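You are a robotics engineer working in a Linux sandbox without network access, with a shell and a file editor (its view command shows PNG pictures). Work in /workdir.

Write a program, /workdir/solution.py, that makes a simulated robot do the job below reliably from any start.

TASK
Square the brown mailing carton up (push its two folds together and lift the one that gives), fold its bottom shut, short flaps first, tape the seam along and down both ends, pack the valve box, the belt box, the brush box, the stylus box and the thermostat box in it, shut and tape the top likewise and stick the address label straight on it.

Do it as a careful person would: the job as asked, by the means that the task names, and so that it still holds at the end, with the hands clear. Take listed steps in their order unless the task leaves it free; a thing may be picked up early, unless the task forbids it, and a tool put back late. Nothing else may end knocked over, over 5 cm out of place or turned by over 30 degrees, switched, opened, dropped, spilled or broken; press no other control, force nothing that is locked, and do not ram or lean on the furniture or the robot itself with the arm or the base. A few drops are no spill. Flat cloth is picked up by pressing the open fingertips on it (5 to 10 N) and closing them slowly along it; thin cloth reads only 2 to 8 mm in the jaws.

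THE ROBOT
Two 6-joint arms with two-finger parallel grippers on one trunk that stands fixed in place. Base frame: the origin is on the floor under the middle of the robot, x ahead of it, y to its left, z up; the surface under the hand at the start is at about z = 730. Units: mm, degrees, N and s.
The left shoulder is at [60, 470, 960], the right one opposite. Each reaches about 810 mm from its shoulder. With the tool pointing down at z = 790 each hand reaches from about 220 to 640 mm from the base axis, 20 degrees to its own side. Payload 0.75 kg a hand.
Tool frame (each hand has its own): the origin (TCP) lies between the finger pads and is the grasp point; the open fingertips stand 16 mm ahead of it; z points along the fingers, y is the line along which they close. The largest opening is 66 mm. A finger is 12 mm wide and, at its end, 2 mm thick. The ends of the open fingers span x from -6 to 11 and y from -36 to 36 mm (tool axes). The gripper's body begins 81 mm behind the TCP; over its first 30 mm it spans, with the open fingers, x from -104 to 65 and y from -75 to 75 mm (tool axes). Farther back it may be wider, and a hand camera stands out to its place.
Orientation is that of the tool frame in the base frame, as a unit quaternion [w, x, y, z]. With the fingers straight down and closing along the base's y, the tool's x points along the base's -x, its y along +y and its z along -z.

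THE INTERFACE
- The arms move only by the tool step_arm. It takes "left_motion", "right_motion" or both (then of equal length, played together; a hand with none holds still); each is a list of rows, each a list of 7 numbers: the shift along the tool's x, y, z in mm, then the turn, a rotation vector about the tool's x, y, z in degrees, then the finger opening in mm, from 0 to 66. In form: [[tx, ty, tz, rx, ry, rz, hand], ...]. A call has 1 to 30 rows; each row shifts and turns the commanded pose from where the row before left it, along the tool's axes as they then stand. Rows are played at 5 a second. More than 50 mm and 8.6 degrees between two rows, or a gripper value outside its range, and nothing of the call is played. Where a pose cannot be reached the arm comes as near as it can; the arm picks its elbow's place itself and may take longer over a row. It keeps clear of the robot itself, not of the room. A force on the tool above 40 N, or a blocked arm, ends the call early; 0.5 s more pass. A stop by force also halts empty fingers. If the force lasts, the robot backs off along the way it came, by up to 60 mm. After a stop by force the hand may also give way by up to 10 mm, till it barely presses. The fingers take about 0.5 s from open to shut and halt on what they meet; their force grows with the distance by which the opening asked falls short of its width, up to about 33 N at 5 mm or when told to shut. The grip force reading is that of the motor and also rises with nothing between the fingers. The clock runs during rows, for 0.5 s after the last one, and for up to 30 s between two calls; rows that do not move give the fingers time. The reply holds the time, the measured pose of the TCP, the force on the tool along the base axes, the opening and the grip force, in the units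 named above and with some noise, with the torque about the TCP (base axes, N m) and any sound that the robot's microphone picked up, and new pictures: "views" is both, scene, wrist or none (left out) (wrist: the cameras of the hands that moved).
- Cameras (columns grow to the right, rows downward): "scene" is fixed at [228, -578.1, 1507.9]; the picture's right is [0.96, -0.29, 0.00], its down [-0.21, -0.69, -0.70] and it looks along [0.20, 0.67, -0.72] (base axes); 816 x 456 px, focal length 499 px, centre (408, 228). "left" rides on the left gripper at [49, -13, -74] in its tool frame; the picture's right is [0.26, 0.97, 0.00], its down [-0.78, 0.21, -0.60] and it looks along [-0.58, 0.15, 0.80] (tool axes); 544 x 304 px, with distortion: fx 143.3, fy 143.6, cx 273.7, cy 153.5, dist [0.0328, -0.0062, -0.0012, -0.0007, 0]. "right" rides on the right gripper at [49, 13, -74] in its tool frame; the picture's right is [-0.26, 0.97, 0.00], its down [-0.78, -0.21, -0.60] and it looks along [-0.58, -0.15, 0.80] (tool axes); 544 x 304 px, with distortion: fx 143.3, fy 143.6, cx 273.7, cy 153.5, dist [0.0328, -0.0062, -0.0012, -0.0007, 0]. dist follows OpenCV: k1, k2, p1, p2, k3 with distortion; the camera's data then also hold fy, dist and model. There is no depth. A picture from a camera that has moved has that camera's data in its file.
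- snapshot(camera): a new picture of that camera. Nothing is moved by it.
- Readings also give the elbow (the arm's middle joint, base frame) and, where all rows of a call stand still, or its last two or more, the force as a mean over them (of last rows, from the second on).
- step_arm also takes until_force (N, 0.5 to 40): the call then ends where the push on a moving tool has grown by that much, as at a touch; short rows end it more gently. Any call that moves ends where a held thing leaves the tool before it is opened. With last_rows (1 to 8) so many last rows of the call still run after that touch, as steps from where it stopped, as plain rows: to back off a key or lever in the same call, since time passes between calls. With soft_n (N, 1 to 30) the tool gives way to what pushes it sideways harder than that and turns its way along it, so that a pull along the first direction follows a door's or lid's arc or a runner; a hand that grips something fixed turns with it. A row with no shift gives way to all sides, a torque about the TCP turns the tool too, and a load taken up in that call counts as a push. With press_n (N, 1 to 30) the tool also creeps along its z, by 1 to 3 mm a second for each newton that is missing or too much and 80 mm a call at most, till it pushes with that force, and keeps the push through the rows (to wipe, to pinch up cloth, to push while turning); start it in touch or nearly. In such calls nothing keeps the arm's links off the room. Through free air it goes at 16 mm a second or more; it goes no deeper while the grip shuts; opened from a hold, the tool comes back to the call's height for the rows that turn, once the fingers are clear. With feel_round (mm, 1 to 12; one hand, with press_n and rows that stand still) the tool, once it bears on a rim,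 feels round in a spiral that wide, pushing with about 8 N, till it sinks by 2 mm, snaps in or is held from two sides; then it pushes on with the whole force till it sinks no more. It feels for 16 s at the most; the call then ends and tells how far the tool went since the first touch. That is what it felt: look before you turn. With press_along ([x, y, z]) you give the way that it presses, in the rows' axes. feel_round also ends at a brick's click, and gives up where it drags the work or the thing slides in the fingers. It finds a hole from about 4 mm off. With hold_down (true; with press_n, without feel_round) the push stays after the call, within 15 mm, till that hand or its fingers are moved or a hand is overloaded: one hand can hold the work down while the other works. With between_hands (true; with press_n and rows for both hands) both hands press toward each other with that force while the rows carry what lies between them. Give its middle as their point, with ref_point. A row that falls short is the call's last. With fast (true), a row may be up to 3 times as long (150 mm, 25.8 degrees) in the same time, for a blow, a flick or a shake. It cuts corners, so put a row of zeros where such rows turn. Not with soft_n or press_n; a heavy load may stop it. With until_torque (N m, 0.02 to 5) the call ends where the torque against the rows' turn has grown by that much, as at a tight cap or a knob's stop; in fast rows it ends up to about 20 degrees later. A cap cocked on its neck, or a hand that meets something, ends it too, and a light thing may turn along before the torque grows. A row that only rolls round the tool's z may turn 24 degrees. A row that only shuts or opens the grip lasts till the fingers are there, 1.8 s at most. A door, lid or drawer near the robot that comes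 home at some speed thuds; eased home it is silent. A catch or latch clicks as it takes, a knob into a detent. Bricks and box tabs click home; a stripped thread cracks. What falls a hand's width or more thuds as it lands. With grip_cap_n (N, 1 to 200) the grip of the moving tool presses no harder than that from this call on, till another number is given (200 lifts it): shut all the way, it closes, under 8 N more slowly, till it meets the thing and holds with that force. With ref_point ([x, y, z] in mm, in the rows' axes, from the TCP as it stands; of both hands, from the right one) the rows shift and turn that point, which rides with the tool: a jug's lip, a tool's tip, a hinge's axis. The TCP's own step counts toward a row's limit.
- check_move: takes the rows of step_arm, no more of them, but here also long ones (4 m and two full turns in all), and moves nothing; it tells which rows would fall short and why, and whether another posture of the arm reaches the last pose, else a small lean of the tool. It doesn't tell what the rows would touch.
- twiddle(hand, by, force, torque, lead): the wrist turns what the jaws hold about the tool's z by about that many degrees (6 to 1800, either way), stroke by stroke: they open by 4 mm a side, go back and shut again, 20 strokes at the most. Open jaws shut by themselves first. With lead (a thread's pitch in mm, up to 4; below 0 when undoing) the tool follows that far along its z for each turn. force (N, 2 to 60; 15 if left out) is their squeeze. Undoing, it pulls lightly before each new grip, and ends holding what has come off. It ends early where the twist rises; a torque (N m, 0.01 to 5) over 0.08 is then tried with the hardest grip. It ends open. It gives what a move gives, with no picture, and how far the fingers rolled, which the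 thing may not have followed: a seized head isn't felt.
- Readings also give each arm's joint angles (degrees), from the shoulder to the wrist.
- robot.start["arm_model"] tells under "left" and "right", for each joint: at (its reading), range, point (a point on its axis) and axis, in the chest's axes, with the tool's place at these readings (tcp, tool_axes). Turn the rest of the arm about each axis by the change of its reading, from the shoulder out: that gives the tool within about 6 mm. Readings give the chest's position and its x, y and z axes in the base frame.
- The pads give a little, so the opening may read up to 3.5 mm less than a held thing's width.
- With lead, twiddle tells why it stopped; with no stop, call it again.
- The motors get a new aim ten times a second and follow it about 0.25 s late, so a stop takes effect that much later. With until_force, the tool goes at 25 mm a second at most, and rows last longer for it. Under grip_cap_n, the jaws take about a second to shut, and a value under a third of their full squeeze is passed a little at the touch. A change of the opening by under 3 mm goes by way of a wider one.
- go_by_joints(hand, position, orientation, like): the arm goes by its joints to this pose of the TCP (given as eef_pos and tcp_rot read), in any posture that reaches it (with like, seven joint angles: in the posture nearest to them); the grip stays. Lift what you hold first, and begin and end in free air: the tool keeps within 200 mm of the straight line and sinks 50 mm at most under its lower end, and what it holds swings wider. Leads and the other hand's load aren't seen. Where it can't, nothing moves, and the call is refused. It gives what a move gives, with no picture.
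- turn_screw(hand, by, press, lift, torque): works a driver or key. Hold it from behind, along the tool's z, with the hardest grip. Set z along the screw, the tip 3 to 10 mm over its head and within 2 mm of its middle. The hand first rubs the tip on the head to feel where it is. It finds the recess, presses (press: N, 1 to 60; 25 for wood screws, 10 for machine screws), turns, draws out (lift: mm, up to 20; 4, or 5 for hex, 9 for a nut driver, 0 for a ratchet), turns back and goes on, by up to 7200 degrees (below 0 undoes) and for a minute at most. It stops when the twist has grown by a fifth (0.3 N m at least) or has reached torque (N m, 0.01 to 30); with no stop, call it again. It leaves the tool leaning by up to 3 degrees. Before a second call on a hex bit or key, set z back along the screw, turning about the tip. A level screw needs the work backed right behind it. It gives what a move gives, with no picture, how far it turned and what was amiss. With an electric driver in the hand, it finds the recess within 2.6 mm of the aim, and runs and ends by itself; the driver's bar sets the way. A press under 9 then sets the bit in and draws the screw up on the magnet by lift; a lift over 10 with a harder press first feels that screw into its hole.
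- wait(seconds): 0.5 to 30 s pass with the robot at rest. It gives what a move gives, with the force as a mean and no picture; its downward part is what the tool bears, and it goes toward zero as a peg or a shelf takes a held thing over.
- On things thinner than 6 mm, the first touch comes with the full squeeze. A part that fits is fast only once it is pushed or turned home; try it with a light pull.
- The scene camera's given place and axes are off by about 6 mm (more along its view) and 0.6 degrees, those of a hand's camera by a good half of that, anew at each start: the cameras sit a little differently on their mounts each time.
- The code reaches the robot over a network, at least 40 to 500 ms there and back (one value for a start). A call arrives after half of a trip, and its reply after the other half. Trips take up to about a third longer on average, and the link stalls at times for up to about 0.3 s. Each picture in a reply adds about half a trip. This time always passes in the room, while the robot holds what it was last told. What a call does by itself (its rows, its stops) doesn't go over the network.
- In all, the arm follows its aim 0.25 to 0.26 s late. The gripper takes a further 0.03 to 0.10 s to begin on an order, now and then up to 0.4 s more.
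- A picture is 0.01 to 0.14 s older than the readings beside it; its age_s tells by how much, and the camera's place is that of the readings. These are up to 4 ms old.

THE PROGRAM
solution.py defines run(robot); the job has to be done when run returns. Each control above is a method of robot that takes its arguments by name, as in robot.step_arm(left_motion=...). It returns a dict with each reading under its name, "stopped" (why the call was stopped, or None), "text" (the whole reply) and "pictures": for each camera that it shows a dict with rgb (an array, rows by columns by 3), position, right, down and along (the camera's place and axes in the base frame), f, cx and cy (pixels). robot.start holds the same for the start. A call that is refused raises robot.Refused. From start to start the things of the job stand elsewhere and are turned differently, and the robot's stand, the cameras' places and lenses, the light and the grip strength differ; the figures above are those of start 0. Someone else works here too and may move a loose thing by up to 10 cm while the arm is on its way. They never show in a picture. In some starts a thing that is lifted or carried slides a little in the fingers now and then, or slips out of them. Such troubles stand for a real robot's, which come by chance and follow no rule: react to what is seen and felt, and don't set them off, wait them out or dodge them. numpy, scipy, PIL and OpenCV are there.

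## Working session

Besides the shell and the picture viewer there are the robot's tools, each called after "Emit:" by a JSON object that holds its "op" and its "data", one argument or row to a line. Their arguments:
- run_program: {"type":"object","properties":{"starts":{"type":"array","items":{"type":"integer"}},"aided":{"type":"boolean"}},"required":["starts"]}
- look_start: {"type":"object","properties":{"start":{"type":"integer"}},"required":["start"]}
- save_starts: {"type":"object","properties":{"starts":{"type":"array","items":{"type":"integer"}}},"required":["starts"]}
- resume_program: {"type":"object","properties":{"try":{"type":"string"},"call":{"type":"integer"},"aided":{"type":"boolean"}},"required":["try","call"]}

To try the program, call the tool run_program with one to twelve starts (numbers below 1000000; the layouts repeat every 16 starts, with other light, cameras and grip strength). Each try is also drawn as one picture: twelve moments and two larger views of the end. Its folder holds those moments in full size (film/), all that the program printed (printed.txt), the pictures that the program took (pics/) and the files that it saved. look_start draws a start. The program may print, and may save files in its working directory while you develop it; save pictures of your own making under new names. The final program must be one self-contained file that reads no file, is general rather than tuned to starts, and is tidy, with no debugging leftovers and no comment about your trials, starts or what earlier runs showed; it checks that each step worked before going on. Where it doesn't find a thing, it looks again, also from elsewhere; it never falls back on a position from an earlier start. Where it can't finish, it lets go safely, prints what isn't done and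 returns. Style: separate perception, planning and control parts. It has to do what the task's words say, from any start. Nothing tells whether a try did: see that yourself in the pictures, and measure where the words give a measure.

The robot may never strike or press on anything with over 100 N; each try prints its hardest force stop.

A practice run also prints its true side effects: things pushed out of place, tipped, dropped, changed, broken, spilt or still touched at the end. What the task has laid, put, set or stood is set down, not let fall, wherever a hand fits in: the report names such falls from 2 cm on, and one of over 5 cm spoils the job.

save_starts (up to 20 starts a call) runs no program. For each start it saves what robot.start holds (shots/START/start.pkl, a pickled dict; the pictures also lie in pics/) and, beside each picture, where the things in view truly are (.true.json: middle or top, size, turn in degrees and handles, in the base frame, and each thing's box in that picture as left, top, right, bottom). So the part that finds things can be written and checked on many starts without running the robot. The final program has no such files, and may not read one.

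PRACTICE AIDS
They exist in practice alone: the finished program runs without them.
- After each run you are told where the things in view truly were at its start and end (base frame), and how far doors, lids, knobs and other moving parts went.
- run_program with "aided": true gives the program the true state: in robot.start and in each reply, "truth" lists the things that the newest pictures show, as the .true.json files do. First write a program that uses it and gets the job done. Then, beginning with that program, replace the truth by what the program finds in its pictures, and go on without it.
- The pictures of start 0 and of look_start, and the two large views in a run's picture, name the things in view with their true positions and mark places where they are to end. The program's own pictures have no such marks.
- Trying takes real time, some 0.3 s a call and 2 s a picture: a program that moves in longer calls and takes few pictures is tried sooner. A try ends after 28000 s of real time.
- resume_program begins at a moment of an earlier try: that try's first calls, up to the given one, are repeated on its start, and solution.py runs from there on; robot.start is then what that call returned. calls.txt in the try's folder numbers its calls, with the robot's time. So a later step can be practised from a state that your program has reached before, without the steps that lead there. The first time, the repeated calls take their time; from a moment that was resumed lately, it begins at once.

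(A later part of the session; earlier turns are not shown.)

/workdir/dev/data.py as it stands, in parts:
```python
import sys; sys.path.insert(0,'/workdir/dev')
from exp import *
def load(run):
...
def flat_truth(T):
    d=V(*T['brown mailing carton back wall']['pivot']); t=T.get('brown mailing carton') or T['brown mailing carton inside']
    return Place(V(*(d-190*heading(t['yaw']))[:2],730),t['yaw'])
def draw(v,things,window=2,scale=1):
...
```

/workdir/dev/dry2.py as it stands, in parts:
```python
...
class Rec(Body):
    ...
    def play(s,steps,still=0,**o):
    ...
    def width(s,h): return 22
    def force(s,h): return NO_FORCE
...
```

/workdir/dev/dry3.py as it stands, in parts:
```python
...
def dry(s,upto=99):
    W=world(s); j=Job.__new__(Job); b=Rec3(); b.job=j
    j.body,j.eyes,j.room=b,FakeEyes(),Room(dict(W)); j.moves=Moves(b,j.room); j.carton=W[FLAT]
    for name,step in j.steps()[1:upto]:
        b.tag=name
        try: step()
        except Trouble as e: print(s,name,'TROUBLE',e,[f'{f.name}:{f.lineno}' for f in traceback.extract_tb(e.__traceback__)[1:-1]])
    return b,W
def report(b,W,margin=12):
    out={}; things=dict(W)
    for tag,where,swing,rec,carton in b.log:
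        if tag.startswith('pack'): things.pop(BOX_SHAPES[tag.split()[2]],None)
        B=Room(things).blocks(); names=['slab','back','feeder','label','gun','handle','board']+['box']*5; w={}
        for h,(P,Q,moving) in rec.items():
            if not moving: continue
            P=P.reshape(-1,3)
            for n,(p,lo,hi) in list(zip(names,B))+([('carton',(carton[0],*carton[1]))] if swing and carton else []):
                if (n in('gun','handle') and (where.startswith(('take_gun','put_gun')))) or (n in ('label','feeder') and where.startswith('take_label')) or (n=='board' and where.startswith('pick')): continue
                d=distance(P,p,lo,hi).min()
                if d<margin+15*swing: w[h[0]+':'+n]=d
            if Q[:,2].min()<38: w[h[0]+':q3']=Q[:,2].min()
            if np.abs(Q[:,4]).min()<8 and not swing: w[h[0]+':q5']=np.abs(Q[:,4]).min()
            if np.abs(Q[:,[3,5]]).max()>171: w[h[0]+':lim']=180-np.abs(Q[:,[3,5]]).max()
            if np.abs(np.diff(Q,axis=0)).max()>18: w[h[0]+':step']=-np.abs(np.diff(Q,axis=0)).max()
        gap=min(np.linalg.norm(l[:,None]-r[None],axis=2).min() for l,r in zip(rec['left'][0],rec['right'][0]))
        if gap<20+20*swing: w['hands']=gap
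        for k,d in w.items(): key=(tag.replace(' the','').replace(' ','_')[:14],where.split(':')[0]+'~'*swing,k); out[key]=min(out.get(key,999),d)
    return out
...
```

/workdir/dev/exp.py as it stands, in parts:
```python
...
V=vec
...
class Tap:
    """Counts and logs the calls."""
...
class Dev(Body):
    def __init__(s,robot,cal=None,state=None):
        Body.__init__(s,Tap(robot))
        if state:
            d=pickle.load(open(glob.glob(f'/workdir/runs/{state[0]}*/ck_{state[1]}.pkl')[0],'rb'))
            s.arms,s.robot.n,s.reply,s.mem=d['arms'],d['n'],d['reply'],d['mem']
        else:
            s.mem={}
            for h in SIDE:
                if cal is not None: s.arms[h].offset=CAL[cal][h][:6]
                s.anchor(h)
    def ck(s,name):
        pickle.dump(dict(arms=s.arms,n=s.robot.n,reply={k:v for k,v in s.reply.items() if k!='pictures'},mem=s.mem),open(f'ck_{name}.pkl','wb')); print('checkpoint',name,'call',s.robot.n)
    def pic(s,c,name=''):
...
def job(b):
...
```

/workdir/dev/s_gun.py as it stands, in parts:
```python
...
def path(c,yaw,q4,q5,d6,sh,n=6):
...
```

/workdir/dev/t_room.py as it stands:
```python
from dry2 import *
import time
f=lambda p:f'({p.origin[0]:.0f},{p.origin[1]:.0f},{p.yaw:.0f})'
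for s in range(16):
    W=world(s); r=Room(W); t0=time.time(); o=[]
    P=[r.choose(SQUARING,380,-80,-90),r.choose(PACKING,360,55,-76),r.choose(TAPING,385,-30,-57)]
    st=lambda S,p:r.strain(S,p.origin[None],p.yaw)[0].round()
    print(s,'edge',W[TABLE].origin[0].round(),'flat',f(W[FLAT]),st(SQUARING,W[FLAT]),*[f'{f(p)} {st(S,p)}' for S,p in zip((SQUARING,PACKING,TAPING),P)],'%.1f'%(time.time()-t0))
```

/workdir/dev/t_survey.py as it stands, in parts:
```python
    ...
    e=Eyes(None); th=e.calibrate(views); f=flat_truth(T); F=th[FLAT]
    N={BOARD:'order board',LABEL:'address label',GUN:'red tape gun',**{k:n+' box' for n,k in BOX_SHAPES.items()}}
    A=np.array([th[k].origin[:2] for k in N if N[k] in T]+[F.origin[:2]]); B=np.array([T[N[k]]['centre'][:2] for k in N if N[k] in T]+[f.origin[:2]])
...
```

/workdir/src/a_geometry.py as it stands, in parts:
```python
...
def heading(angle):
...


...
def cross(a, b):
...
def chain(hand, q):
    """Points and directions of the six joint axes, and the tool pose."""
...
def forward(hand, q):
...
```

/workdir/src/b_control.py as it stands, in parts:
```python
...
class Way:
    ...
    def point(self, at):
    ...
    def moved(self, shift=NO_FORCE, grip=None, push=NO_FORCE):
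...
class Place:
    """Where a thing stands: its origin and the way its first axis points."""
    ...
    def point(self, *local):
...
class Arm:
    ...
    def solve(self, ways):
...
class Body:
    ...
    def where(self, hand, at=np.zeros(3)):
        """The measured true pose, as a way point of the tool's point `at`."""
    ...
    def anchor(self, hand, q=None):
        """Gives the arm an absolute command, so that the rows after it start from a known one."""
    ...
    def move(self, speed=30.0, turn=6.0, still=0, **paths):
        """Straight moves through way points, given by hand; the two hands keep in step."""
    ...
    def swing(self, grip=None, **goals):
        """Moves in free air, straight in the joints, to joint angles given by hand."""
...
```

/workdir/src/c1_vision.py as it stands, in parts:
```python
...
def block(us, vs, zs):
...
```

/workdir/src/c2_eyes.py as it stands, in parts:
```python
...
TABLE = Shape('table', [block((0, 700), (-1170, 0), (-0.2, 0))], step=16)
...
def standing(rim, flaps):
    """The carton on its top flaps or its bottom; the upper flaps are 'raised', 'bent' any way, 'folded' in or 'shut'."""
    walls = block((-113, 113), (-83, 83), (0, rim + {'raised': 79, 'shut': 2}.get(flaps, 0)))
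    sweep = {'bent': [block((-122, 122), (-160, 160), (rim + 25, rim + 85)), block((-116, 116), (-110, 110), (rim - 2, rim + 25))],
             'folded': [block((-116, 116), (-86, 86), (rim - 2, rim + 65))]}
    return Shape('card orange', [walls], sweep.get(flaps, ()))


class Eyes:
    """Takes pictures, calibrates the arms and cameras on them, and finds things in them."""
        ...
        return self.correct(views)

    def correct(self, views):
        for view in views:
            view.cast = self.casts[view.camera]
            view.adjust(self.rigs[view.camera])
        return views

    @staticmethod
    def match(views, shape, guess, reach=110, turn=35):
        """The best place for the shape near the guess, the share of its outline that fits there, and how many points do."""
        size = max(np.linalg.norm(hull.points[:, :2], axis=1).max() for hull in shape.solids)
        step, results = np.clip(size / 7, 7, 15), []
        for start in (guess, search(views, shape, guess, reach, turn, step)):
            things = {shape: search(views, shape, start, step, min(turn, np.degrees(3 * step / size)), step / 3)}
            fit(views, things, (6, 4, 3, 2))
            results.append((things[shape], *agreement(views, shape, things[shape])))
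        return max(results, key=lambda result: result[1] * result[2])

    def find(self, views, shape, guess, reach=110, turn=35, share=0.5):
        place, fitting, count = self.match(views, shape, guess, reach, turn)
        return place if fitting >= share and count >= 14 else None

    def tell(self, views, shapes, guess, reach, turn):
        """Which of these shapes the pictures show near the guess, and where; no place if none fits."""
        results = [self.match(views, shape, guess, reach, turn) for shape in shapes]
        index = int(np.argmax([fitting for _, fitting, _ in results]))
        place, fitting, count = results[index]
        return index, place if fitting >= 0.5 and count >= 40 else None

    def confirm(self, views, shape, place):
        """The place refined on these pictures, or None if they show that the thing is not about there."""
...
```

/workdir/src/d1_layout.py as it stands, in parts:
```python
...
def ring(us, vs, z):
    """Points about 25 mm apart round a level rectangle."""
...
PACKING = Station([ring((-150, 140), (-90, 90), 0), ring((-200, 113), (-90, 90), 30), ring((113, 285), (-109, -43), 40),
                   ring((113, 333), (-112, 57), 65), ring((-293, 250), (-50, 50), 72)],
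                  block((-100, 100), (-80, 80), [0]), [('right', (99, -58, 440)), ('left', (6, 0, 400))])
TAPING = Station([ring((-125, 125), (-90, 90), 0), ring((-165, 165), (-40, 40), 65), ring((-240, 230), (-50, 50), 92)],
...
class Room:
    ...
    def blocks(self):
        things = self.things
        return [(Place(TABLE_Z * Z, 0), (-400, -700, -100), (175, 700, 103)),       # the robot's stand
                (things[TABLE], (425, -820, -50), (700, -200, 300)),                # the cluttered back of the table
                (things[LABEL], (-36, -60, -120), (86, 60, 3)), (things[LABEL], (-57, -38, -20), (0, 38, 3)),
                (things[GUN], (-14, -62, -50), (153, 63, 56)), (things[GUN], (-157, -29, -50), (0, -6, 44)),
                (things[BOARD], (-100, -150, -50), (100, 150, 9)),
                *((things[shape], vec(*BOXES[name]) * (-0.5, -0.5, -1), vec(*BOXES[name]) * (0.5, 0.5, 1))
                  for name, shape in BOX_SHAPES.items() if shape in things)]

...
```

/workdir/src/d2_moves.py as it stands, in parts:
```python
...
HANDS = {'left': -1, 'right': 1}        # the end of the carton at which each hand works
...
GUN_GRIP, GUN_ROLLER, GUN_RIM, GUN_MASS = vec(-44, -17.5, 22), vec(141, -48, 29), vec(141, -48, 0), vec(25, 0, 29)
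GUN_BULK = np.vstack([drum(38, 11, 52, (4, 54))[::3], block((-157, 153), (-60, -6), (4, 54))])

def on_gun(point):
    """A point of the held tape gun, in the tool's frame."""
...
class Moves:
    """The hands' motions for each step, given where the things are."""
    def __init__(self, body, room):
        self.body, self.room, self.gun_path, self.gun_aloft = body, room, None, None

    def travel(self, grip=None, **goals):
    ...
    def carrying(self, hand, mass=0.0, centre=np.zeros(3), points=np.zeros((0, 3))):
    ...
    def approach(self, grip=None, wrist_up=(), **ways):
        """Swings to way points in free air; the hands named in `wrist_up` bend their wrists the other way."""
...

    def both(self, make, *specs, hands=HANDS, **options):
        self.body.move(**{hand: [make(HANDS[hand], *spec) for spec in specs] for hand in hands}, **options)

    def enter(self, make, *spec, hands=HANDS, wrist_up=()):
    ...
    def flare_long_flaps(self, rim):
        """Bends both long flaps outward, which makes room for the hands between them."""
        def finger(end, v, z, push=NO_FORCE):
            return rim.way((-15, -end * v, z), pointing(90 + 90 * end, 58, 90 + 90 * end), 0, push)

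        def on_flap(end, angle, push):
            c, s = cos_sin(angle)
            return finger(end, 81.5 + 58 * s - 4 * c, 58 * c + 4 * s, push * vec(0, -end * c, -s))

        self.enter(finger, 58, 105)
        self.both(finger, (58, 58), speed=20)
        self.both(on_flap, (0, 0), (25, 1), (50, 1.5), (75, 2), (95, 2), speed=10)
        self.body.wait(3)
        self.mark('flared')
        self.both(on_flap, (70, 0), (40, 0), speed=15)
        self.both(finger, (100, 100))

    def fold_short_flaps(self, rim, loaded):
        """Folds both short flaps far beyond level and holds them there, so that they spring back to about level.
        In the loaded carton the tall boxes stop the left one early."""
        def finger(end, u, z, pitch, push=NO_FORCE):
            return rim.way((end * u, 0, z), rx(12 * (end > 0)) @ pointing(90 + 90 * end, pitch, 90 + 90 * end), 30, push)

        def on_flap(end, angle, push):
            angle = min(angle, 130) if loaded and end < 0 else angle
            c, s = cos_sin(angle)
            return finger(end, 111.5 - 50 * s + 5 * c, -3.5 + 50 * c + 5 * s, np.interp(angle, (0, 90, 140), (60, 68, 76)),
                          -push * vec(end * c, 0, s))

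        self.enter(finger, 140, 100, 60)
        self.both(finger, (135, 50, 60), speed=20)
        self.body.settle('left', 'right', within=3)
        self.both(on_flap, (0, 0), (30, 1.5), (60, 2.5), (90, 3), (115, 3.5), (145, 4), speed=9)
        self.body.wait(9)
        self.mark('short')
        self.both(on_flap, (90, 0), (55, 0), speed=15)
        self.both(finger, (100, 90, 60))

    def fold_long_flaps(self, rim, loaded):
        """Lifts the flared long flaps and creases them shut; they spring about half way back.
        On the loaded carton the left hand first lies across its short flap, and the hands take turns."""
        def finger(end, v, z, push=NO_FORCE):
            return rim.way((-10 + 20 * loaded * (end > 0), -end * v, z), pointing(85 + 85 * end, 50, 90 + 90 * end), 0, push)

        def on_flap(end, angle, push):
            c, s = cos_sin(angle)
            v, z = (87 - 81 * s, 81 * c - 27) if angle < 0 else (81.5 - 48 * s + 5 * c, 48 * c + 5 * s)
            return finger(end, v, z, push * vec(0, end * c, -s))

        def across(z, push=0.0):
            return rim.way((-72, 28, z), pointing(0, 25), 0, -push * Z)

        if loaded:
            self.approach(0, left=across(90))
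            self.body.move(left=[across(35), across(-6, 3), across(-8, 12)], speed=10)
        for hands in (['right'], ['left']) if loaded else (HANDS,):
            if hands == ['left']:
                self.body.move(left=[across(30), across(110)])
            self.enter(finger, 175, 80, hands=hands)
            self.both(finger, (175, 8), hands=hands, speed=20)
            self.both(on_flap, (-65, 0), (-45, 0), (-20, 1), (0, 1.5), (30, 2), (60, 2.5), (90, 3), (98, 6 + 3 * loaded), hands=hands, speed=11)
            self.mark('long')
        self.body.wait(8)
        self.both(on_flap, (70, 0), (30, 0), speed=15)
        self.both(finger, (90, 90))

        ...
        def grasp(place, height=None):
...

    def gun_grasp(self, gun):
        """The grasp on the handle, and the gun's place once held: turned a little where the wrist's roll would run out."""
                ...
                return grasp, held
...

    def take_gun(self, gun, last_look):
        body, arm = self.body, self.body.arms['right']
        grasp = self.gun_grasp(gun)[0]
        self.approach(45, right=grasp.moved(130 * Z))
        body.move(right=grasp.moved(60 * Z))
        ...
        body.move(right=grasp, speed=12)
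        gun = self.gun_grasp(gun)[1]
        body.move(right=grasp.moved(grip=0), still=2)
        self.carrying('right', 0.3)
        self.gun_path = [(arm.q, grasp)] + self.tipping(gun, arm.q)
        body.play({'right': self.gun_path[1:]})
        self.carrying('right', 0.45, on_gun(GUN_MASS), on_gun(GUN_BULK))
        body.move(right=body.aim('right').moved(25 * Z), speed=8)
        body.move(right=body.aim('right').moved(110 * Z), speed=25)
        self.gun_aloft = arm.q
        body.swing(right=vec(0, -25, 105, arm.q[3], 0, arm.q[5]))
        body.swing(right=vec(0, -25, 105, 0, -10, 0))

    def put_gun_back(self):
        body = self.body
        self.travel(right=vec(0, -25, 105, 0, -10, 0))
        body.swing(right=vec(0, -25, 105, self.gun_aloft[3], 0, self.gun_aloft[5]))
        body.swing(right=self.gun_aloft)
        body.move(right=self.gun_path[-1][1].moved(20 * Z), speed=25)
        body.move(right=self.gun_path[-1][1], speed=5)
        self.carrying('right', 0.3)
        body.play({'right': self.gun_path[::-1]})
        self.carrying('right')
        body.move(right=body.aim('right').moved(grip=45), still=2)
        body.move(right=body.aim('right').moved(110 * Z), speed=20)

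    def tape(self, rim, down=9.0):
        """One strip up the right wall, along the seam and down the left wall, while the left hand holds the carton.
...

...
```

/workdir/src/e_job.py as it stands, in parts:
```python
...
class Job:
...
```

View /workdir/viz/m.png

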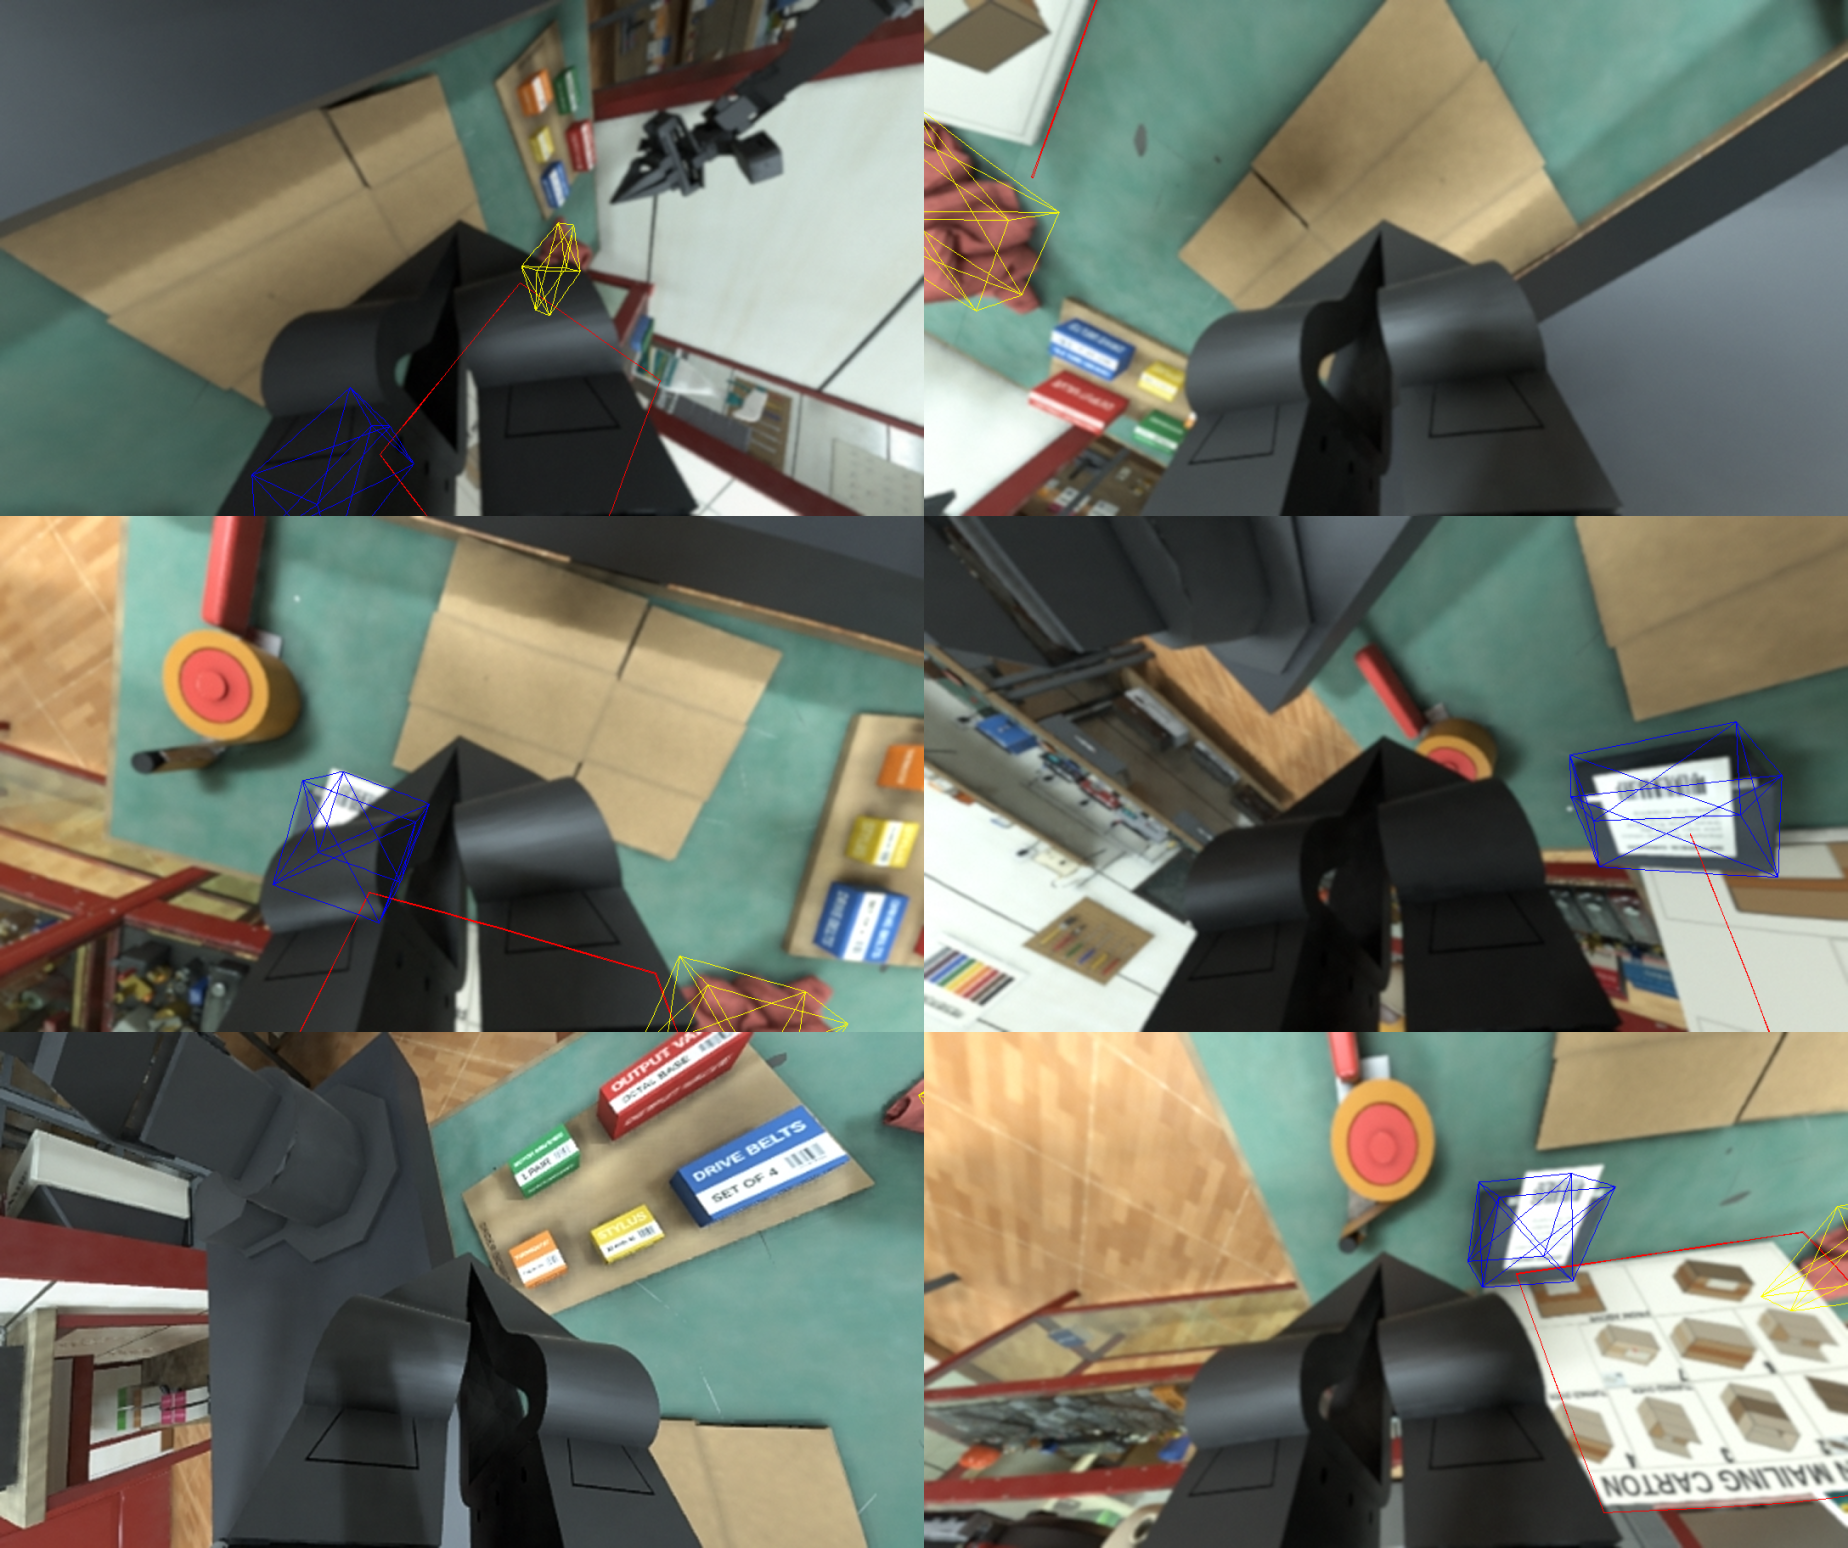

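```bash
cd /workdir && python3 - <<'E'
def rep(a,b):
    global s
    assert s.count(a)>=1,a
    s=s.replace(a,b)
p='src/d1_layout.py'; s=open(p).read()
rep('''                (things[TABLE], (425, -820, -50), (700, -200, 300)),                # the cluttered back of the table
''','''                (things[TABLE], (415, -820, -50), (700, -200, 60)),                 # the cluttered back of the table
                (things[TABLE], (490, -820, -50), (700, -390, 290)),
''')
rep('''ring((-293, 250), (-50, 50), 72)],
                  block((-100, 100), (-80, 80), [0]), [('right', (99, -58, 440)), ('left', (6, 0, 400))])''',
'''ring((-293, 250), (-50, 50), 72), ring((-113, 113), (-152, 152), 95)],
                  block((-60, 60), (-70, 70), [0]), [('right', (99, -58, 440)), ('left', (6, 0, 400)), ('left', (-149, 175, 400))])''')
open(p,'w').write(s)
p='src/d2_moves.py'; s=open(p).read()
a=s.index('    @staticmethod\n    def tipping'); b=s.index('    def gun_grasp')
s=s[:a]+'''    @staticmethod
    def tipping(gun, q):
        """Steps that raise the gun's handle while its roller rests on the table, which spares the grip its weight,
        and steps that then lift the gun."""
        steps, start = [], q
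        for share, lift in [(k / 14, 0) for k in range(1, 15)] + [(1, z) for z in (4, 9, 16, 25, 45, 70, 100, 135)]:
            q = vec(*q[:3], start[3] + 55 * share, start[4] + (88 - start[4]) * share, start[5])
            for _ in range(8):
                points, axes, tcp, R = chain('right', q)
                rim = tcp + R @ on_gun(GUN_RIM)
                miss = gun.point(*GUN_RIM) - 25 * share * X + (lift + 12 * np.hypot(*R[2, :2])) * Z - rim
                q[:3] += np.degrees(np.linalg.solve(np.cross(axes[:3], rim - points[:3]).T, miss))
            steps.append((q, Way(*forward('right', q))))
        return steps[:14], steps[13:]

'''+s[b:]
a=s.index("        gun = self.gun_grasp(gun)[1]"); b=s.index('    def tape(self')
s=s[:a]+'''        body.move(right=grasp.moved(grip=0), still=2)
        tip, lift = self.tipping(held, arm.q)
        self.gun_path = tip, lift = [(arm.q, grasp)] + tip, lift
        self.carrying('right', 0.3)
        body.play({'right': tip[1:]})
        self.carrying('right', 0.45, on_gun(GUN_MASS), on_gun(GUN_BULK))
        body.play({'right': lift})
        body.swing(right=vec(0, -25, 105, arm.q[3], 0, arm.q[5]))
        body.swing(right=GUN_READY)

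    def put_gun_back(self):
        body, (tip, lift) = self.body, self.gun_path
        aloft = lift[-1][0]
        self.travel(right=GUN_READY)
        body.swing(right=vec(0, -25, 105, aloft[3], 0, aloft[5]))
        body.swing(right=aloft)
        body.play({'right': lift[::-1]})
        self.carrying('right', 0.3)
        body.play({'right': tip[::-1]})
        self.carrying('right')
        body.move(right=body.aim('right').moved(grip=45), still=2)
        body.move(right=body.aim('right').moved(110 * Z), speed=20)

'''+s[b:]
rep("        grasp = self.gun_grasp(gun)[0]\n","        grasp, held = self.gun_grasp(gun)\n")
rep("self.body, self.room, self.gun_path, self.gun_aloft = body, room, None, None","self.body, self.room, self.gun_path = body, room, None")
rep("GUN_BULK =","GUN_READY = vec(0, -25, 105, 0, -10, 0)\nGUN_BULK =")
rep("self.both(finger, (100, 100))","self.both(finger, (100, 110))")
rep("self.enter(finger, 140, 100, 60)","self.enter(finger, 145, 110, 60)")
rep("self.both(finger, (100, 90, 60))","self.both(finger, (110, 115, 60))")
rep("self.enter(finger, 175, 80, hands=hands)","self.enter(finger, 175, 90, hands=hands)")
rep("self.both(finger, (90, 90))","self.both(finger, (90, 100))")
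open(p,'w').write(s)
p='src/c2_eyes.py'; s=open(p).read()
rep("(rim + 25, rim + 85)","(rim + 25, rim + 82)")
open(p,'w').write(s)
E
cd dev; sed -i "s/names=\['slab','back',/names=['slab','back','leaflet',/; s/if d<margin+15\*swing:/if d<margin+6*swing:/; s/if gap<20+20\*swing/if gap<20+10*swing/; s/max()>171/max()>174/" dry3.py;  python3 t_room.py | cut -d' ' -f1,7-; time python3 dry3.py 2>&1 | grep -v 'tape whole'
```

```text
0 (359,-74,-92) 0.0 (360,55,-82) 1.0 (385,-38,-56) 8.0 0.5
1 (401,-82,-90) 6.0 (389,58,-78) 12.0 (414,-43,-57) 1.0 0.5
2 (321,-101,-90) 20.0 (349,39,-87) 9.0 (385,-38,-56) 8.0 0.5
3 (356,-104,-93) 0.0 (360,47,-82) 4.0 (385,-38,-56) 0.0 0.5
4 (364,-130,-92) 6.0 (355,26,-84) 18.0 (377,-19,-54) 2.0 0.5
5 (369,-93,-90) 1.0 (355,36,-83) 11.0 (385,-38,-56) 0.0 0.5
6 (377,-90,-90) 0.0 (360,47,-82) 4.0 (385,-38,-56) 0.0 0.5
7 (407,-91,-87) 6.0 (387,47,-79) 17.0 (414,-43,-57) 1.0 0.5
8 (369,-85,-91) 0.0 (368,55,-75) 5.0 (385,-38,-56) 0.0 0.5
9 (345,-96,-96) 1.0 (355,36,-83) 9.0 (380,-30,-55) 0.0 0.5
10 (401,-83,-90) 6.0 (389,63,-79) 12.0 (414,-43,-57) 1.0 0.5
11 (367,-82,-91) 0.0 (368,60,-77) 0.0 (385,-38,-56) 0.0 0.5
12 (337,-53,-97) 19.0 (347,63,-89) 5.0 (383,-36,-56) 8.0 0.5
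13 (393,-80,-90) 0.0 (381,55,-79) 9.0 (406,-37,-56) 0.0 0.5
14 (351,-91,-93) 0.0 (352,36,-84) 10.0 (375,-21,-54) 5.0 0.5
15 (324,-19,-90) 14.0 (349,39,-86) 9.0 (385,-38,-56) 8.0 0.5
time 784.6999999999995
fold_bottom_sh fold_long_flaps~ l:carton 0=12 1=12 2=12 3=12 4=11 5=12 6=12 7=12 8=11 9=12 10=12 11=11 12=12 13=12 14=11 15=12
fold_bottom_sh fold_long_flaps~ r:carton 0=12 1=13 2=12 3=12 4=12 5=12 6=12 7=13 8=13 9=12 10=13 11=13 12=11 13=12 14=12 15=12
pack_stylus_bo stow~ l:carton 0=13 2=16 3=16 4=12 5=16 6=10 10=10 13=10
fold_top_shut fold_long_flaps~ l:carton 0=-2 1=-2 2=-2 3=-2 4=-2 5=-2 6=-2 7=-2 8=-2 9=-2 10=-2 11=-2 12=-2 13=-2 14=-2 15=-2
fold_top_shut fold_long_flaps~ r:carton 0=14 1=15 2=14 3=14 4=14 5=14 6=14 7=15 8=15 9=14 10=15 11=15 12=13 13=15 14=14 15=14
square_carton_ square_up r:handle 1=8 4=8 7=8 10=8
square_carton_ square_up r:gun 2=9
fold_top_shut fold_long_flaps r:slab 2=4 4=7 5=8 9=8 12=4 14=5 15=4
fold_top_shut fold_long_flaps r:q5 2=7 12=8 15=8
packrmostat_bo stow~ l:carton 4=17 6=16 10=18 13=17 15=18
tape_top carry l:slab 4=12 14=11
stick_label_on carry l:slab 4=8 14=7
square_carton_ slide_flat~ l:q3 11=28
square_carton_ slide_flat l:q3 11=28
pack_belt_box stow~ l:carton 12=14
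square_carton_ square_up l:board 15=7
square_carton_ square_up l:box 15=8
real	0m44.997s
user	0m44.449s
sys	0m0.740s
```

```bash
cd /workdir && df -h . | tail -1 && python3 - <<'E'
def rep(a,b):
    global s
    assert s.count(a)>=1,a
    s=s.replace(a,b)
p='src/d2_moves.py'; s=open(p).read()
rep("(175, 8), hands","(175, 13), hands")
rep("self.approach(0, left=across(90))","self.approach(0, left=across(115))")
rep("[across(30), across(110)]","[across(30), across(115)]")
open(p,'w').write(s)
p='src/e_job.py'; s=open(p).read()
s+='''
    # ---- running the steps ----

    def attempt(self, name, step, tries=3):
        for left in range(tries, 0, -1):
            try:
                return step()
            except (Trouble, self.body.robot.Refused) as trouble:
                print(f'Trouble with "{name}": {trouble}')
                self.moves.withdraw()
                if left == 1 or not isinstance(trouble, Displaced):
                    raise
'''
open(p,'w').write(s)
p='src/d2_moves.py'; s=open(p).read()
rep('''    def both(self''','''    def withdraw(self):
        """After a mishap: both hands go back along their fingers and up, and start afresh from there."""
        for hand in HANDS:
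            for back, up in (12, 8), (0, 50), (0, 50), (0, 50), (0, 50), (0, 50):
                now = self.body.aim(hand)
                if now.p[2] < TABLE_Z + 310:
                    try:
                        self.body.move(**{hand: now.moved(up * Z - back * now.R[:, 2])}, speed=20)
                    except Trouble:
                        continue
            self.body.anchor(hand)

    def both(self''')
open(p,'w').write(s)
E
cat > dev/full.py <<'E'
"""Runs the job with logging, overlays and checkpoints."""
import sys; sys.path.insert(0,'/workdir/dev')
from data import *
import exp, io, time
SH={'FLAT':FLAT,'TABLE':TABLE,'BOARD':BOARD,'LABEL':LABEL,'GUN':GUN,**BOX_SHAPES}; SN={id(v):k for k,v in SH.items()}
fmt=lambda p:'none' if p is None else f'({p.origin[0]:.0f},{p.origin[1]:.0f},{p.yaw:.1f})'
class P(pickle.Pickler):
    def persistent_id(s,o): return SN.get(id(o)) or ('robot' if isinstance(o,Tap) else None)
class U(pickle.Unpickler):
    def persistent_load(s,k): return SH.get(k) or s.tap
    def find_class(s,m,n): return getattr(exp,n) if m=='exp' else super().find_class(m,n)
TAP=[None]
def angles():
    d={t['name'][21:].replace(' flap','').replace(' bottom','B').replace(' top','T').replace(' wall','W').replace('left','l').replace('right','r').replace('front','f').replace('back','b'):round(t['now']) for t in TAP[0].now if 'now' in t}
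    return ' '.join(f'{k}={d[k]}' for k in sorted(d,key=lambda k:k[::-1]))
def true_of(shape):
    T=TAP[0].truth; n=SN.get(id(shape))
    try:
        if n=='FLAT': return flat_truth(T)
        if n: t=T[{'LABEL':'address label','GUN':'red tape gun'}.get(n,n+' box')]; return Place(t['centre'],t['yaw'])
        t=T['brown mailing carton']; c=V(*t['centre'])
        if c[2]>750: c+=heading(t['yaw']+90)*(81.5 if c[2]>830 else -81.5)
        return Place(c,t['yaw'])
    except KeyError: return None
_match=Eyes.match
def match(views,shape,guess,*a):
    r=_match(views,shape,guess,*a)
    if len(views)<6:
        n=TAP[0].n; print(f'  {n} see {SN.get(id(shape),"carton")} {fmt(r[0])} {r[1]:.2f} {r[2]} guess {fmt(guess)} true {fmt(true_of(shape))}',angles() if id(shape) not in SN else '')
        ims=[draw(v,{shape:r[0]}) for v in views]; ims=[cv2.resize(i,(544,304),interpolation=cv2.INTER_AREA) for i in ims]; cv2.imwrite(f'o{n:03d}.jpg',np.hstack(ims))
    return r
Eyes.match=staticmethod(match)
_shoot=Eyes.shoot
def shoot(s,*c):
    vs=_shoot(s,*c)
    for v in vs: v.raw=v.rgb.astype(np.uint8)
    return vs
Eyes.shoot=shoot
PICS=set()
def mark(s,name):
    b=s.body; o=[]
    if name in PICS: r=b.robot.snapshot(camera='scene'); cv2.imwrite(f'v{b.robot.n:03d}_scene{name}.png',r['pictures']['scene']['rgb'][...,::-1]); o=[angles()]
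    if len(name)<15:
        for h in SIDE: a=b.aim(h); w=b.where(h,a.at); o+=[h[0],'dp',(w.p-a.p).round(),'F',b.force(h).round(),b.width(h)]
    print(' ',b.robot.n,'--',name,*o)
Moves.mark=mark
def runner(state=None,until=None,pics=(),extra=None):
    def run(robot):
        tap=TAP[0]=Tap(robot); PICS.update(pics); out=sys.stdout; sys.stdout=open('dev.txt','w',buffering=1); first=0
        if state:
            u=U(open(glob.glob(f'/workdir/runs/{state[0]}*/ck_{state[1]}.pkl')[0],'rb')); u.tap=tap; job,tap.n,first=u.load()
        else: job=Job(tap)
        try:
            for k,(name,step) in enumerate(extra(job) if extra else job.steps()[:until]):
                if k<first and not extra: continue
                print(f'STEP {k} {name} call {tap.n} t={job.body.reply["clock"]:.0f}')
                r=job.body.reply; job.body.reply={k:v for k,v in r.items() if k!='pictures'}; P(open(f'ck_{k}.pkl','wb')).dump((job,tap.n,k))
                job.attempt(name,step)
            print('DONE',tap.n,job.body.reply['clock']); print('DONE',file=out)
        except Exception as e:
            print('FAILED',repr(e),[f'{f.name}:{f.lineno}' for f in traceback.extract_tb(e.__traceback__)[1:]]); print('FAILED',name,repr(e),file=out)
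        finally: pickle.dump(tap.log,open('log.pkl','wb')); sys.stdout=out
    return run
E
cat > solution.py <<'E'
import sys; sys.path.insert(0,'/workdir/dev')
from full import *
run=runner(until=5,pics=('lift','up','bent'))
E
cat > ov.py <<'E'
import sys,glob,cv2,numpy as np,os
# ov.py run scale cols n1 n2 ... : overlays
d=glob.glob('/workdir/runs/'+sys.argv[1]+'*')[0]; s=float(sys.argv[2]); cols=int(sys.argv[3])
F=[f'{d}/o{int(n):03d}.jpg' for n in sys.argv[4:]] or sorted(glob.glob(d+'/o*.jpg')); ims=[]
for f in F:
    i=cv2.imread(f)
    for k in range(0,i.shape[1],544):
        t=cv2.resize(i[:,k:k+544],None,fx=s,fy=s,interpolation=cv2.INTER_AREA if s<1 else cv2.INTER_CUBIC); cv2.putText(t,os.path.basename(f)[:-4],(2,12),0,.45,(0,255,255),1); ims.append(t)
while len(ims)%cols: ims.append(ims[0]*0)
cv2.imwrite('/workdir/viz/m.png',np.vstack([np.hstack(ims[i:i+cols]) for i in range(0,len(ims),cols)]))
E
python3 -c "import solution"
```

```text
/dev/vda        252G  2.7G   79G   4% /
```

Emit:
{"op": "run_program", "data": {
  "starts": [3,7],
  "aided": true
}}

```text
start 3: the program ran to its end; ended at 177 s after 97 calls; force stops 1, the hardest at 47 N; side effects: none; picture: runs/058_start3/film.png
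truly, at the start (base frame, mm): brown mailing carton middle [374.0, -16.0, 732.0], turned -67.0 degrees; valve box middle [319.0, 286.0, 758.0], turned -175.0 degrees; brown mailing carton inside top [333.0, -34.0, 813.0], turned -67.0 degrees; belt box middle [299.0, 400.0, 751.0], turned -175.0 degrees; brush box middle [441.0, 300.0, 753.0], turned -175.0 degrees; stylus box middle [398.0, 414.0, 750.0], turned -175.0 degrees; thermostat box middle [483.0, 406.0, 755.0], turned -175.0 degrees; address label middle [550.0, -310.0, 805.0], turned -97.0 degrees; brown mailing carton left bottom flap middle [282.0, -23.0, 738.0], turned to 0.0 degrees (shut 90.0, open 0.0); order board middle [391.0, 358.0, 734.0], turned 95.0 degrees; brown mailing carton front bottom flap middle [290.0, -52.0, 732.0], turned to 0.0 degrees (shut 90.0, open 0.0); brown mailing carton left wall middle [362.0, 11.0, 738.0], turned to 2.0 degrees (shut 90.0, open 0.0); brown mailing carton back bottom flap middle [353.0, -199.0, 741.0], turned to 0.0 degrees (shut 90.0, open 0.0); brown mailing carton back wall middle [437.0, -163.0, 741.0], turned to 178.0 degrees (shut 90.0, open 0.0); brown mailing carton left top flap middle [442.0, 46.0, 738.0], turned to 0.0 degrees (shut 90.0, open 0.0); brown mailing carton front top flap middle [458.0, 20.0, 732.0], turned to 0.0 degrees (shut 90.0, open 0.0)
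truly, at the end (base frame, mm): brown mailing carton middle [363.0, -18.0, 732.0], turned -74.0 degrees; valve box middle [319.0, 286.0, 758.0], turned -175.0 degrees; brown mailing carton inside top [320.0, -30.0, 813.0], turned -74.0 degrees; belt box middle [299.0, 400.0, 751.0], turned -175.0 degrees; brush box middle [441.0, 300.0, 753.0], turned -175.0 degrees; stylus box middle [398.0, 414.0, 750.0], turned -175.0 degrees; thermostat box middle [483.0, 406.0, 755.0], turned -175.0 degrees; address label middle [550.0, -310.0, 805.0], turned -97.0 degrees; label feeder middle [576.0, -313.0, 767.0], turned -97.0 degrees; brown mailing carton left wall middle [355.0, 11.0, 738.0], turned to 2.0 degrees (shut 90.0, open 0.0); red tape gun middle [433.0, -476.0, 759.0], turned 7.0 degrees; brown mailing carton left bottom flap middle [271.0, -13.0, 738.0], turned to 0.0 degrees (shut 90.0, open 0.0); brown mailing carton left top flap middle [439.0, 35.0, 738.0], turned to 0.0 degrees (shut 90.0, open 0.0); brown mailing carton right wall middle [416.0, -201.0, 735.0], turned to 2.0 degrees (shut 90.0, open 0.0); brown mailing carton back wall middle [407.0, -172.0, 741.0], turned to 178.0 degrees (shut 90.0, open 0.0); brown mailing carton front bottom flap middle [275.0, -43.0, 732.0], turned to 0.1 degrees (shut 90.0, open 0.0)
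truly, parts that move: brown mailing carton left bottom flap turns from 90 (shut) to 0 (open) degrees: 0 at the start, 0 to 0 on the way, 0 at the end; brown mailing carton front bottom flap turns from 90 (shut) to 0 (open) degrees: 0 at the start, 0 to 0.1 on the way, 0.1 at the end; brown mailing carton left wall turns from 90 (shut) to 0 (open) degrees: 2 at the start, 2 to 2 on the way, 2 at the end; brown mailing carton back bottom flap turns from 90 (shut) to 0 (open) degrees: 0 at the start, 0 to 0 on the way, 0 at the end; brown mailing carton back wall turns from 90 (shut) to 0 (open) degrees: 178 at the start, 178 to 178 on the way, 178 at the end; brown mailing carton left top flap turns from 90 (shut) to 0 (open) degrees: 0 at the start, 0 to 0 on the way, 0 at the end; brown mailing carton front top flap turns from 90 (shut) to 0 (open) degrees: 0 at the start, 0 to 0.1 on the way, 0.1 at the end; brown mailing carton right bottom flap turns from 90 (shut) to 0 (open) degrees: -0 at the start, -0 to -0 on the way, 0 at the end
FAILED square the carton up Trouble('stopped in row 5 (right hand): the force on the tool passed its limit at 47 N (the readings are from after the stop); the commanded pose is now the measured one')

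start 7: the program ran to its end; ended at 266 s after 125 calls; force stops 0; side effects: none; picture: runs/058_start7/film.png
truly, at the start (base frame, mm): valve box middle [430.0, 458.0, 758.0], turned 98.0 degrees; brown mailing carton inside top [445.0, 105.0, 813.0], turned -90.0 degrees; belt box middle [543.0, 484.0, 751.0], turned 98.0 degrees; brush box middle [451.0, 337.0, 753.0], turned 98.0 degrees; stylus box middle [562.0, 386.0, 750.0], turned 98.0 degrees; thermostat box middle [559.0, 301.0, 755.0], turned 98.0 degrees; address label middle [659.0, -230.0, 805.0], turned -90.0 degrees; brown mailing carton back bottom flap middle [399.0, -55.0, 741.0], turned to 0.0 degrees (shut 90.0, open 0.0); brown mailing carton right bottom flap middle [403.0, -85.0, 735.0], turned to -0.0 degrees (shut 90.0, open 0.0); brown mailing carton front bottom flap middle [399.0, 105.0, 732.0], turned to 0.0 degrees (shut 90.0, open 0.0); brown mailing carton left bottom flap middle [403.0, 135.0, 738.0], turned to 0.0 degrees (shut 90.0, open 0.0); brown mailing carton back wall middle [490.0, -55.0, 741.0], turned to 178.0 degrees (shut 90.0, open 0.0); brown mailing carton right wall middle [490.0, -85.0, 735.0], turned to 2.0 degrees (shut 90.0, open 0.0); brown mailing carton left wall middle [490.0, 135.0, 738.0], turned to 2.0 degrees (shut 90.0, open 0.0); order board middle [506.0, 390.0, 734.0], turned 8.0 degrees; brown mailing carton back top flap middle [581.0, -55.0, 741.0], turned to 0.0 degrees (shut 90.0, open 0.0)
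truly, at the end (base frame, mm): brown mailing carton middle [297.0, 35.0, 861.0], turned -77.0 degrees; valve box middle [430.0, 458.0, 758.0], turned 98.0 degrees; belt box middle [543.0, 484.0, 751.0], turned 98.0 degrees; brush box middle [451.0, 337.0, 753.0], turned 98.0 degrees; stylus box middle [562.0, 386.0, 750.0], turned 98.0 degrees; thermostat box middle [559.0, 301.0, 755.0], turned 98.0 degrees; address label middle [659.0, -230.0, 805.0], turned -90.0 degrees; brown mailing carton right bottom flap middle [393.0, -17.0, 910.0], turned to 87.8 degrees (shut 90.0, open 0.0); brown mailing carton left bottom flap middle [360.0, 122.0, 905.0], turned to 94.9 degrees (shut 90.0, open 0.0); brown mailing carton front bottom flap middle [328.0, 42.0, 937.0], turned to 52.0 degrees (shut 90.0, open 0.0); brown mailing carton left wall middle [351.0, 161.0, 861.0], turned to 89.2 degrees (shut 90.0, open 0.0); brown mailing carton right wall middle [402.0, -56.0, 861.0], turned to 89.2 degrees (shut 90.0, open 0.0); brown mailing carton back bottom flap middle [426.0, 63.0, 938.0], turned to 50.8 degrees (shut 90.0, open 0.0); brown mailing carton left top flap middle [351.0, 161.0, 774.0], turned to -0.0 degrees (shut 90.0, open 0.0); brown mailing carton right top flap middle [402.0, -56.0, 774.0], turned to -0.0 degrees (shut 90.0, open 0.0); brown mailing carton back wall middle [456.0, 70.0, 861.0], turned to 90.8 degrees (shut 90.0, open 0.0)
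truly, parts that move: brown mailing carton back bottom flap turns from 90 (shut) to 0 (open) degrees: 0 at the start, -95.4 to 90.5 on the way, 50.8 at the end; brown mailing carton right bottom flap turns from 90 (shut) to 0 (open) degrees: -0 at the start, -0 to 142 on the way, 87.8 at the end; brown mailing carton front bottom flap turns from 90 (shut) to 0 (open) degrees: 0 at the start, -93 to 90.5 on the way, 52 at the end; brown mailing carton left bottom flap turns from 90 (shut) to 0 (open) degrees: 0 at the start, 0 to 156.7 on the way, 94.9 at the end; brown mailing carton back wall turns from 90 (shut) to 0 (open) degrees: 178 at the start, 45 to 178 on the way, 90.8 at the end; brown mailing carton right wall turns from 90 (shut) to 0 (open) degrees: 2 at the start, 2 to 135 on the way, 89.2 at the end; brown mailing carton left wall turns from 90 (shut) to 0 (open) degrees: 2 at the start, 2 to 104.6 on the way, 89.2 at the end; brown mailing carton back top flap turns from 90 (shut) to 0 (open) degrees: 0 at the start, -0.9 to 0.4 on the way, -0.9 at the end
DONE
```

```bash
cd /workdir; cat runs/058_start3/dev.txt runs/058_start7/dev.txt; python3 ov.py 058_start7 0.62 5
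```

```text
STEP 0 find the things call 0 t=0
STEP 1 square the carton up call 35 t=76
  40 see FLAT (404,-90,-66.5) 0.84 288 guess (403,-89,-66.6) true (406,-89,-67.0) 
  46 see FLAT (405,-91,-66.6) 0.91 77 guess (404,-90,-66.5) true (406,-89,-67.0) 
  54 see FLAT (385,-96,-72.7) 0.83 314 guess (356,-104,-93.0) true (387,-96,-73.0) 
  60 see FLAT (386,-98,-72.8) 0.90 76 guess (385,-96,-72.7) true (387,-96,-73.0) 
  68 see FLAT (385,-96,-73.1) 0.83 316 guess (356,-104,-93.0) true (385,-96,-73.0) 
  73 see FLAT (386,-97,-73.4) 0.93 76 guess (385,-96,-73.1) true (385,-96,-73.0) 
  81 see FLAT (384,-95,-74.0) 0.83 314 guess (356,-104,-93.0) true (385,-95,-74.0) 
Trouble with "square the carton up": stopped in row 5 (right hand): the force on the tool passed its limit at 47 N (the readings are from after the stop); the commanded pose is now the measured one
FAILED Trouble('stopped in row 5 (right hand): the force on the tool passed its limit at 47 N (the readings are from after the stop); the commanded pose is now the measured one') ['attempt:174', 'square:96', 'square_up:123', 'move:181', 'play:165']
STEP 0 find the things call 0 t=0
STEP 1 square the carton up call 35 t=68
  40 see FLAT (492,21,-91.0) 0.86 321 guess (491,20,-90.8) true (490,25,-90.0) 
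  45 see FLAT (491,20,-91.2) 0.99 90 guess (492,21,-91.0) true (490,25,-90.0) 
  53 see FLAT (415,-84,-89.2) 0.59 200 guess (407,-91,-87.3) true (414,-80,-88.0) 
  59 see FLAT (414,-84,-88.1) 0.89 127 guess (415,-84,-89.2) true (414,-80,-88.0) 
  60 -- touch l dp [-1.  5.  2.] F [-8.  9. 14.] 59.5 r dp [ 2. -0.  1.] F [-5. -2.  2.] 60.0
  62 -- lift lB=0 rB=0 lT=0 rT=0 bW=172 lW=8 rW=8 l dp [3. 6. 2.] F [-3. 18. 11.] 60.3 r dp [ 0. 14.  4.] F [  6. -15.  -4.] 59.7
  66 -- up bB=0 lB=0 rB=0 lT=0 rT=0 bW=86 lW=94 rW=94 l dp [ 5. 10.  3.] F [-4. 11. 18.] 61.1 r dp [ 4. -6.  4.] F [-10. -13.  14.] 61.0
  70 -- bent bB=0 fB=0 rB=0 bT=0 fT=0 rT=0 bW=45 rW=135 l dp [ 0. -3.  0.] F [ 1. -1. -3.] 60.3 r dp [ 7. -7.  1.] F [-6. -9.  6.] 60.0
  77 see carton (421,34,-89.2) 0.60 218 guess (413,11,-89.2) true (419,35,-88.0) bB=0 lB=0 rB=0 bT=0 lT=0 rT=0 bW=88 lW=92 rW=92
  77 see carton (423,42,-89.5) 0.45 166 guess (413,11,-89.2) true (419,35,-88.0) bB=0 lB=0 rB=0 bT=0 lT=0 rT=0 bW=88 lW=92 rW=92
  77 see carton (423,22,-88.7) 0.38 138 guess (413,11,-89.2) true (419,35,-88.0) bB=0 lB=0 rB=0 bT=0 lT=0 rT=0 bW=88 lW=92 rW=92
  77 see carton (426,11,-88.6) 0.33 120 guess (413,11,-89.2) true (419,35,-88.0) bB=0 lB=0 rB=0 bT=0 lT=0 rT=0 bW=88 lW=92 rW=92
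  77 see carton (431,-2,-90.3) 0.26 94 guess (413,11,-89.2) true (419,35,-88.0) bB=0 lB=0 rB=0 bT=0 lT=0 rT=0 bW=88 lW=92 rW=92
STEP 2 stand it on its top flaps call 77 t=143
  91 see carton (387,48,-77.8) 0.57 215 guess (389,47,-78.3) true (388,50,-78.0) bB=0 fB=0 lB=0 rB=0 lT=0 rT=0 lW=91 rW=91
STEP 3 spread the long bottom flaps call 91 t=176
  95 -- flared l dp [-10. -13.   4.] F [ 0. -4.  7.] 0.1 r dp [ 6. -2.  2.] F [3. 2. 7.] 0.4
  102 see carton (371,51,-83.3) 0.62 93 guess (387,48,-77.8) true (382,41,-88.0) bB=-54 fB=-52 lB=0 rB=2 rT=0 bW=83 lW=97 rW=97
STEP 4 fold the bottom shut call 102 t=200
  107 -- short l dp [-0.  6. -3.] F [ 1. -6.  5.] 30.0 r dp [3. 2. 7.] F [ 0.  7. 10.] 29.8
  114 see carton (379,56,-85.4) 0.70 120 guess (371,51,-83.3) true (381,54,-86.0) bB=-54 fB=-52 lB=95 rB=86 lT=0 rT=0 lW=92 rW=92
  117 -- long l dp [9. 5. 9.] F [ 3. -0. 18.] 0.0 r dp [-7.  5.  5.] F [-0.  2. 12.] 0.0
  125 see carton (376,50,-76.5) 0.55 142 guess (379,56,-85.4) true (376,53,-77.0) bB=51 fB=52 lB=95 rB=88 lT=0 rT=0 bW=91 lW=89 rW=89
DONE 125 264.4
```

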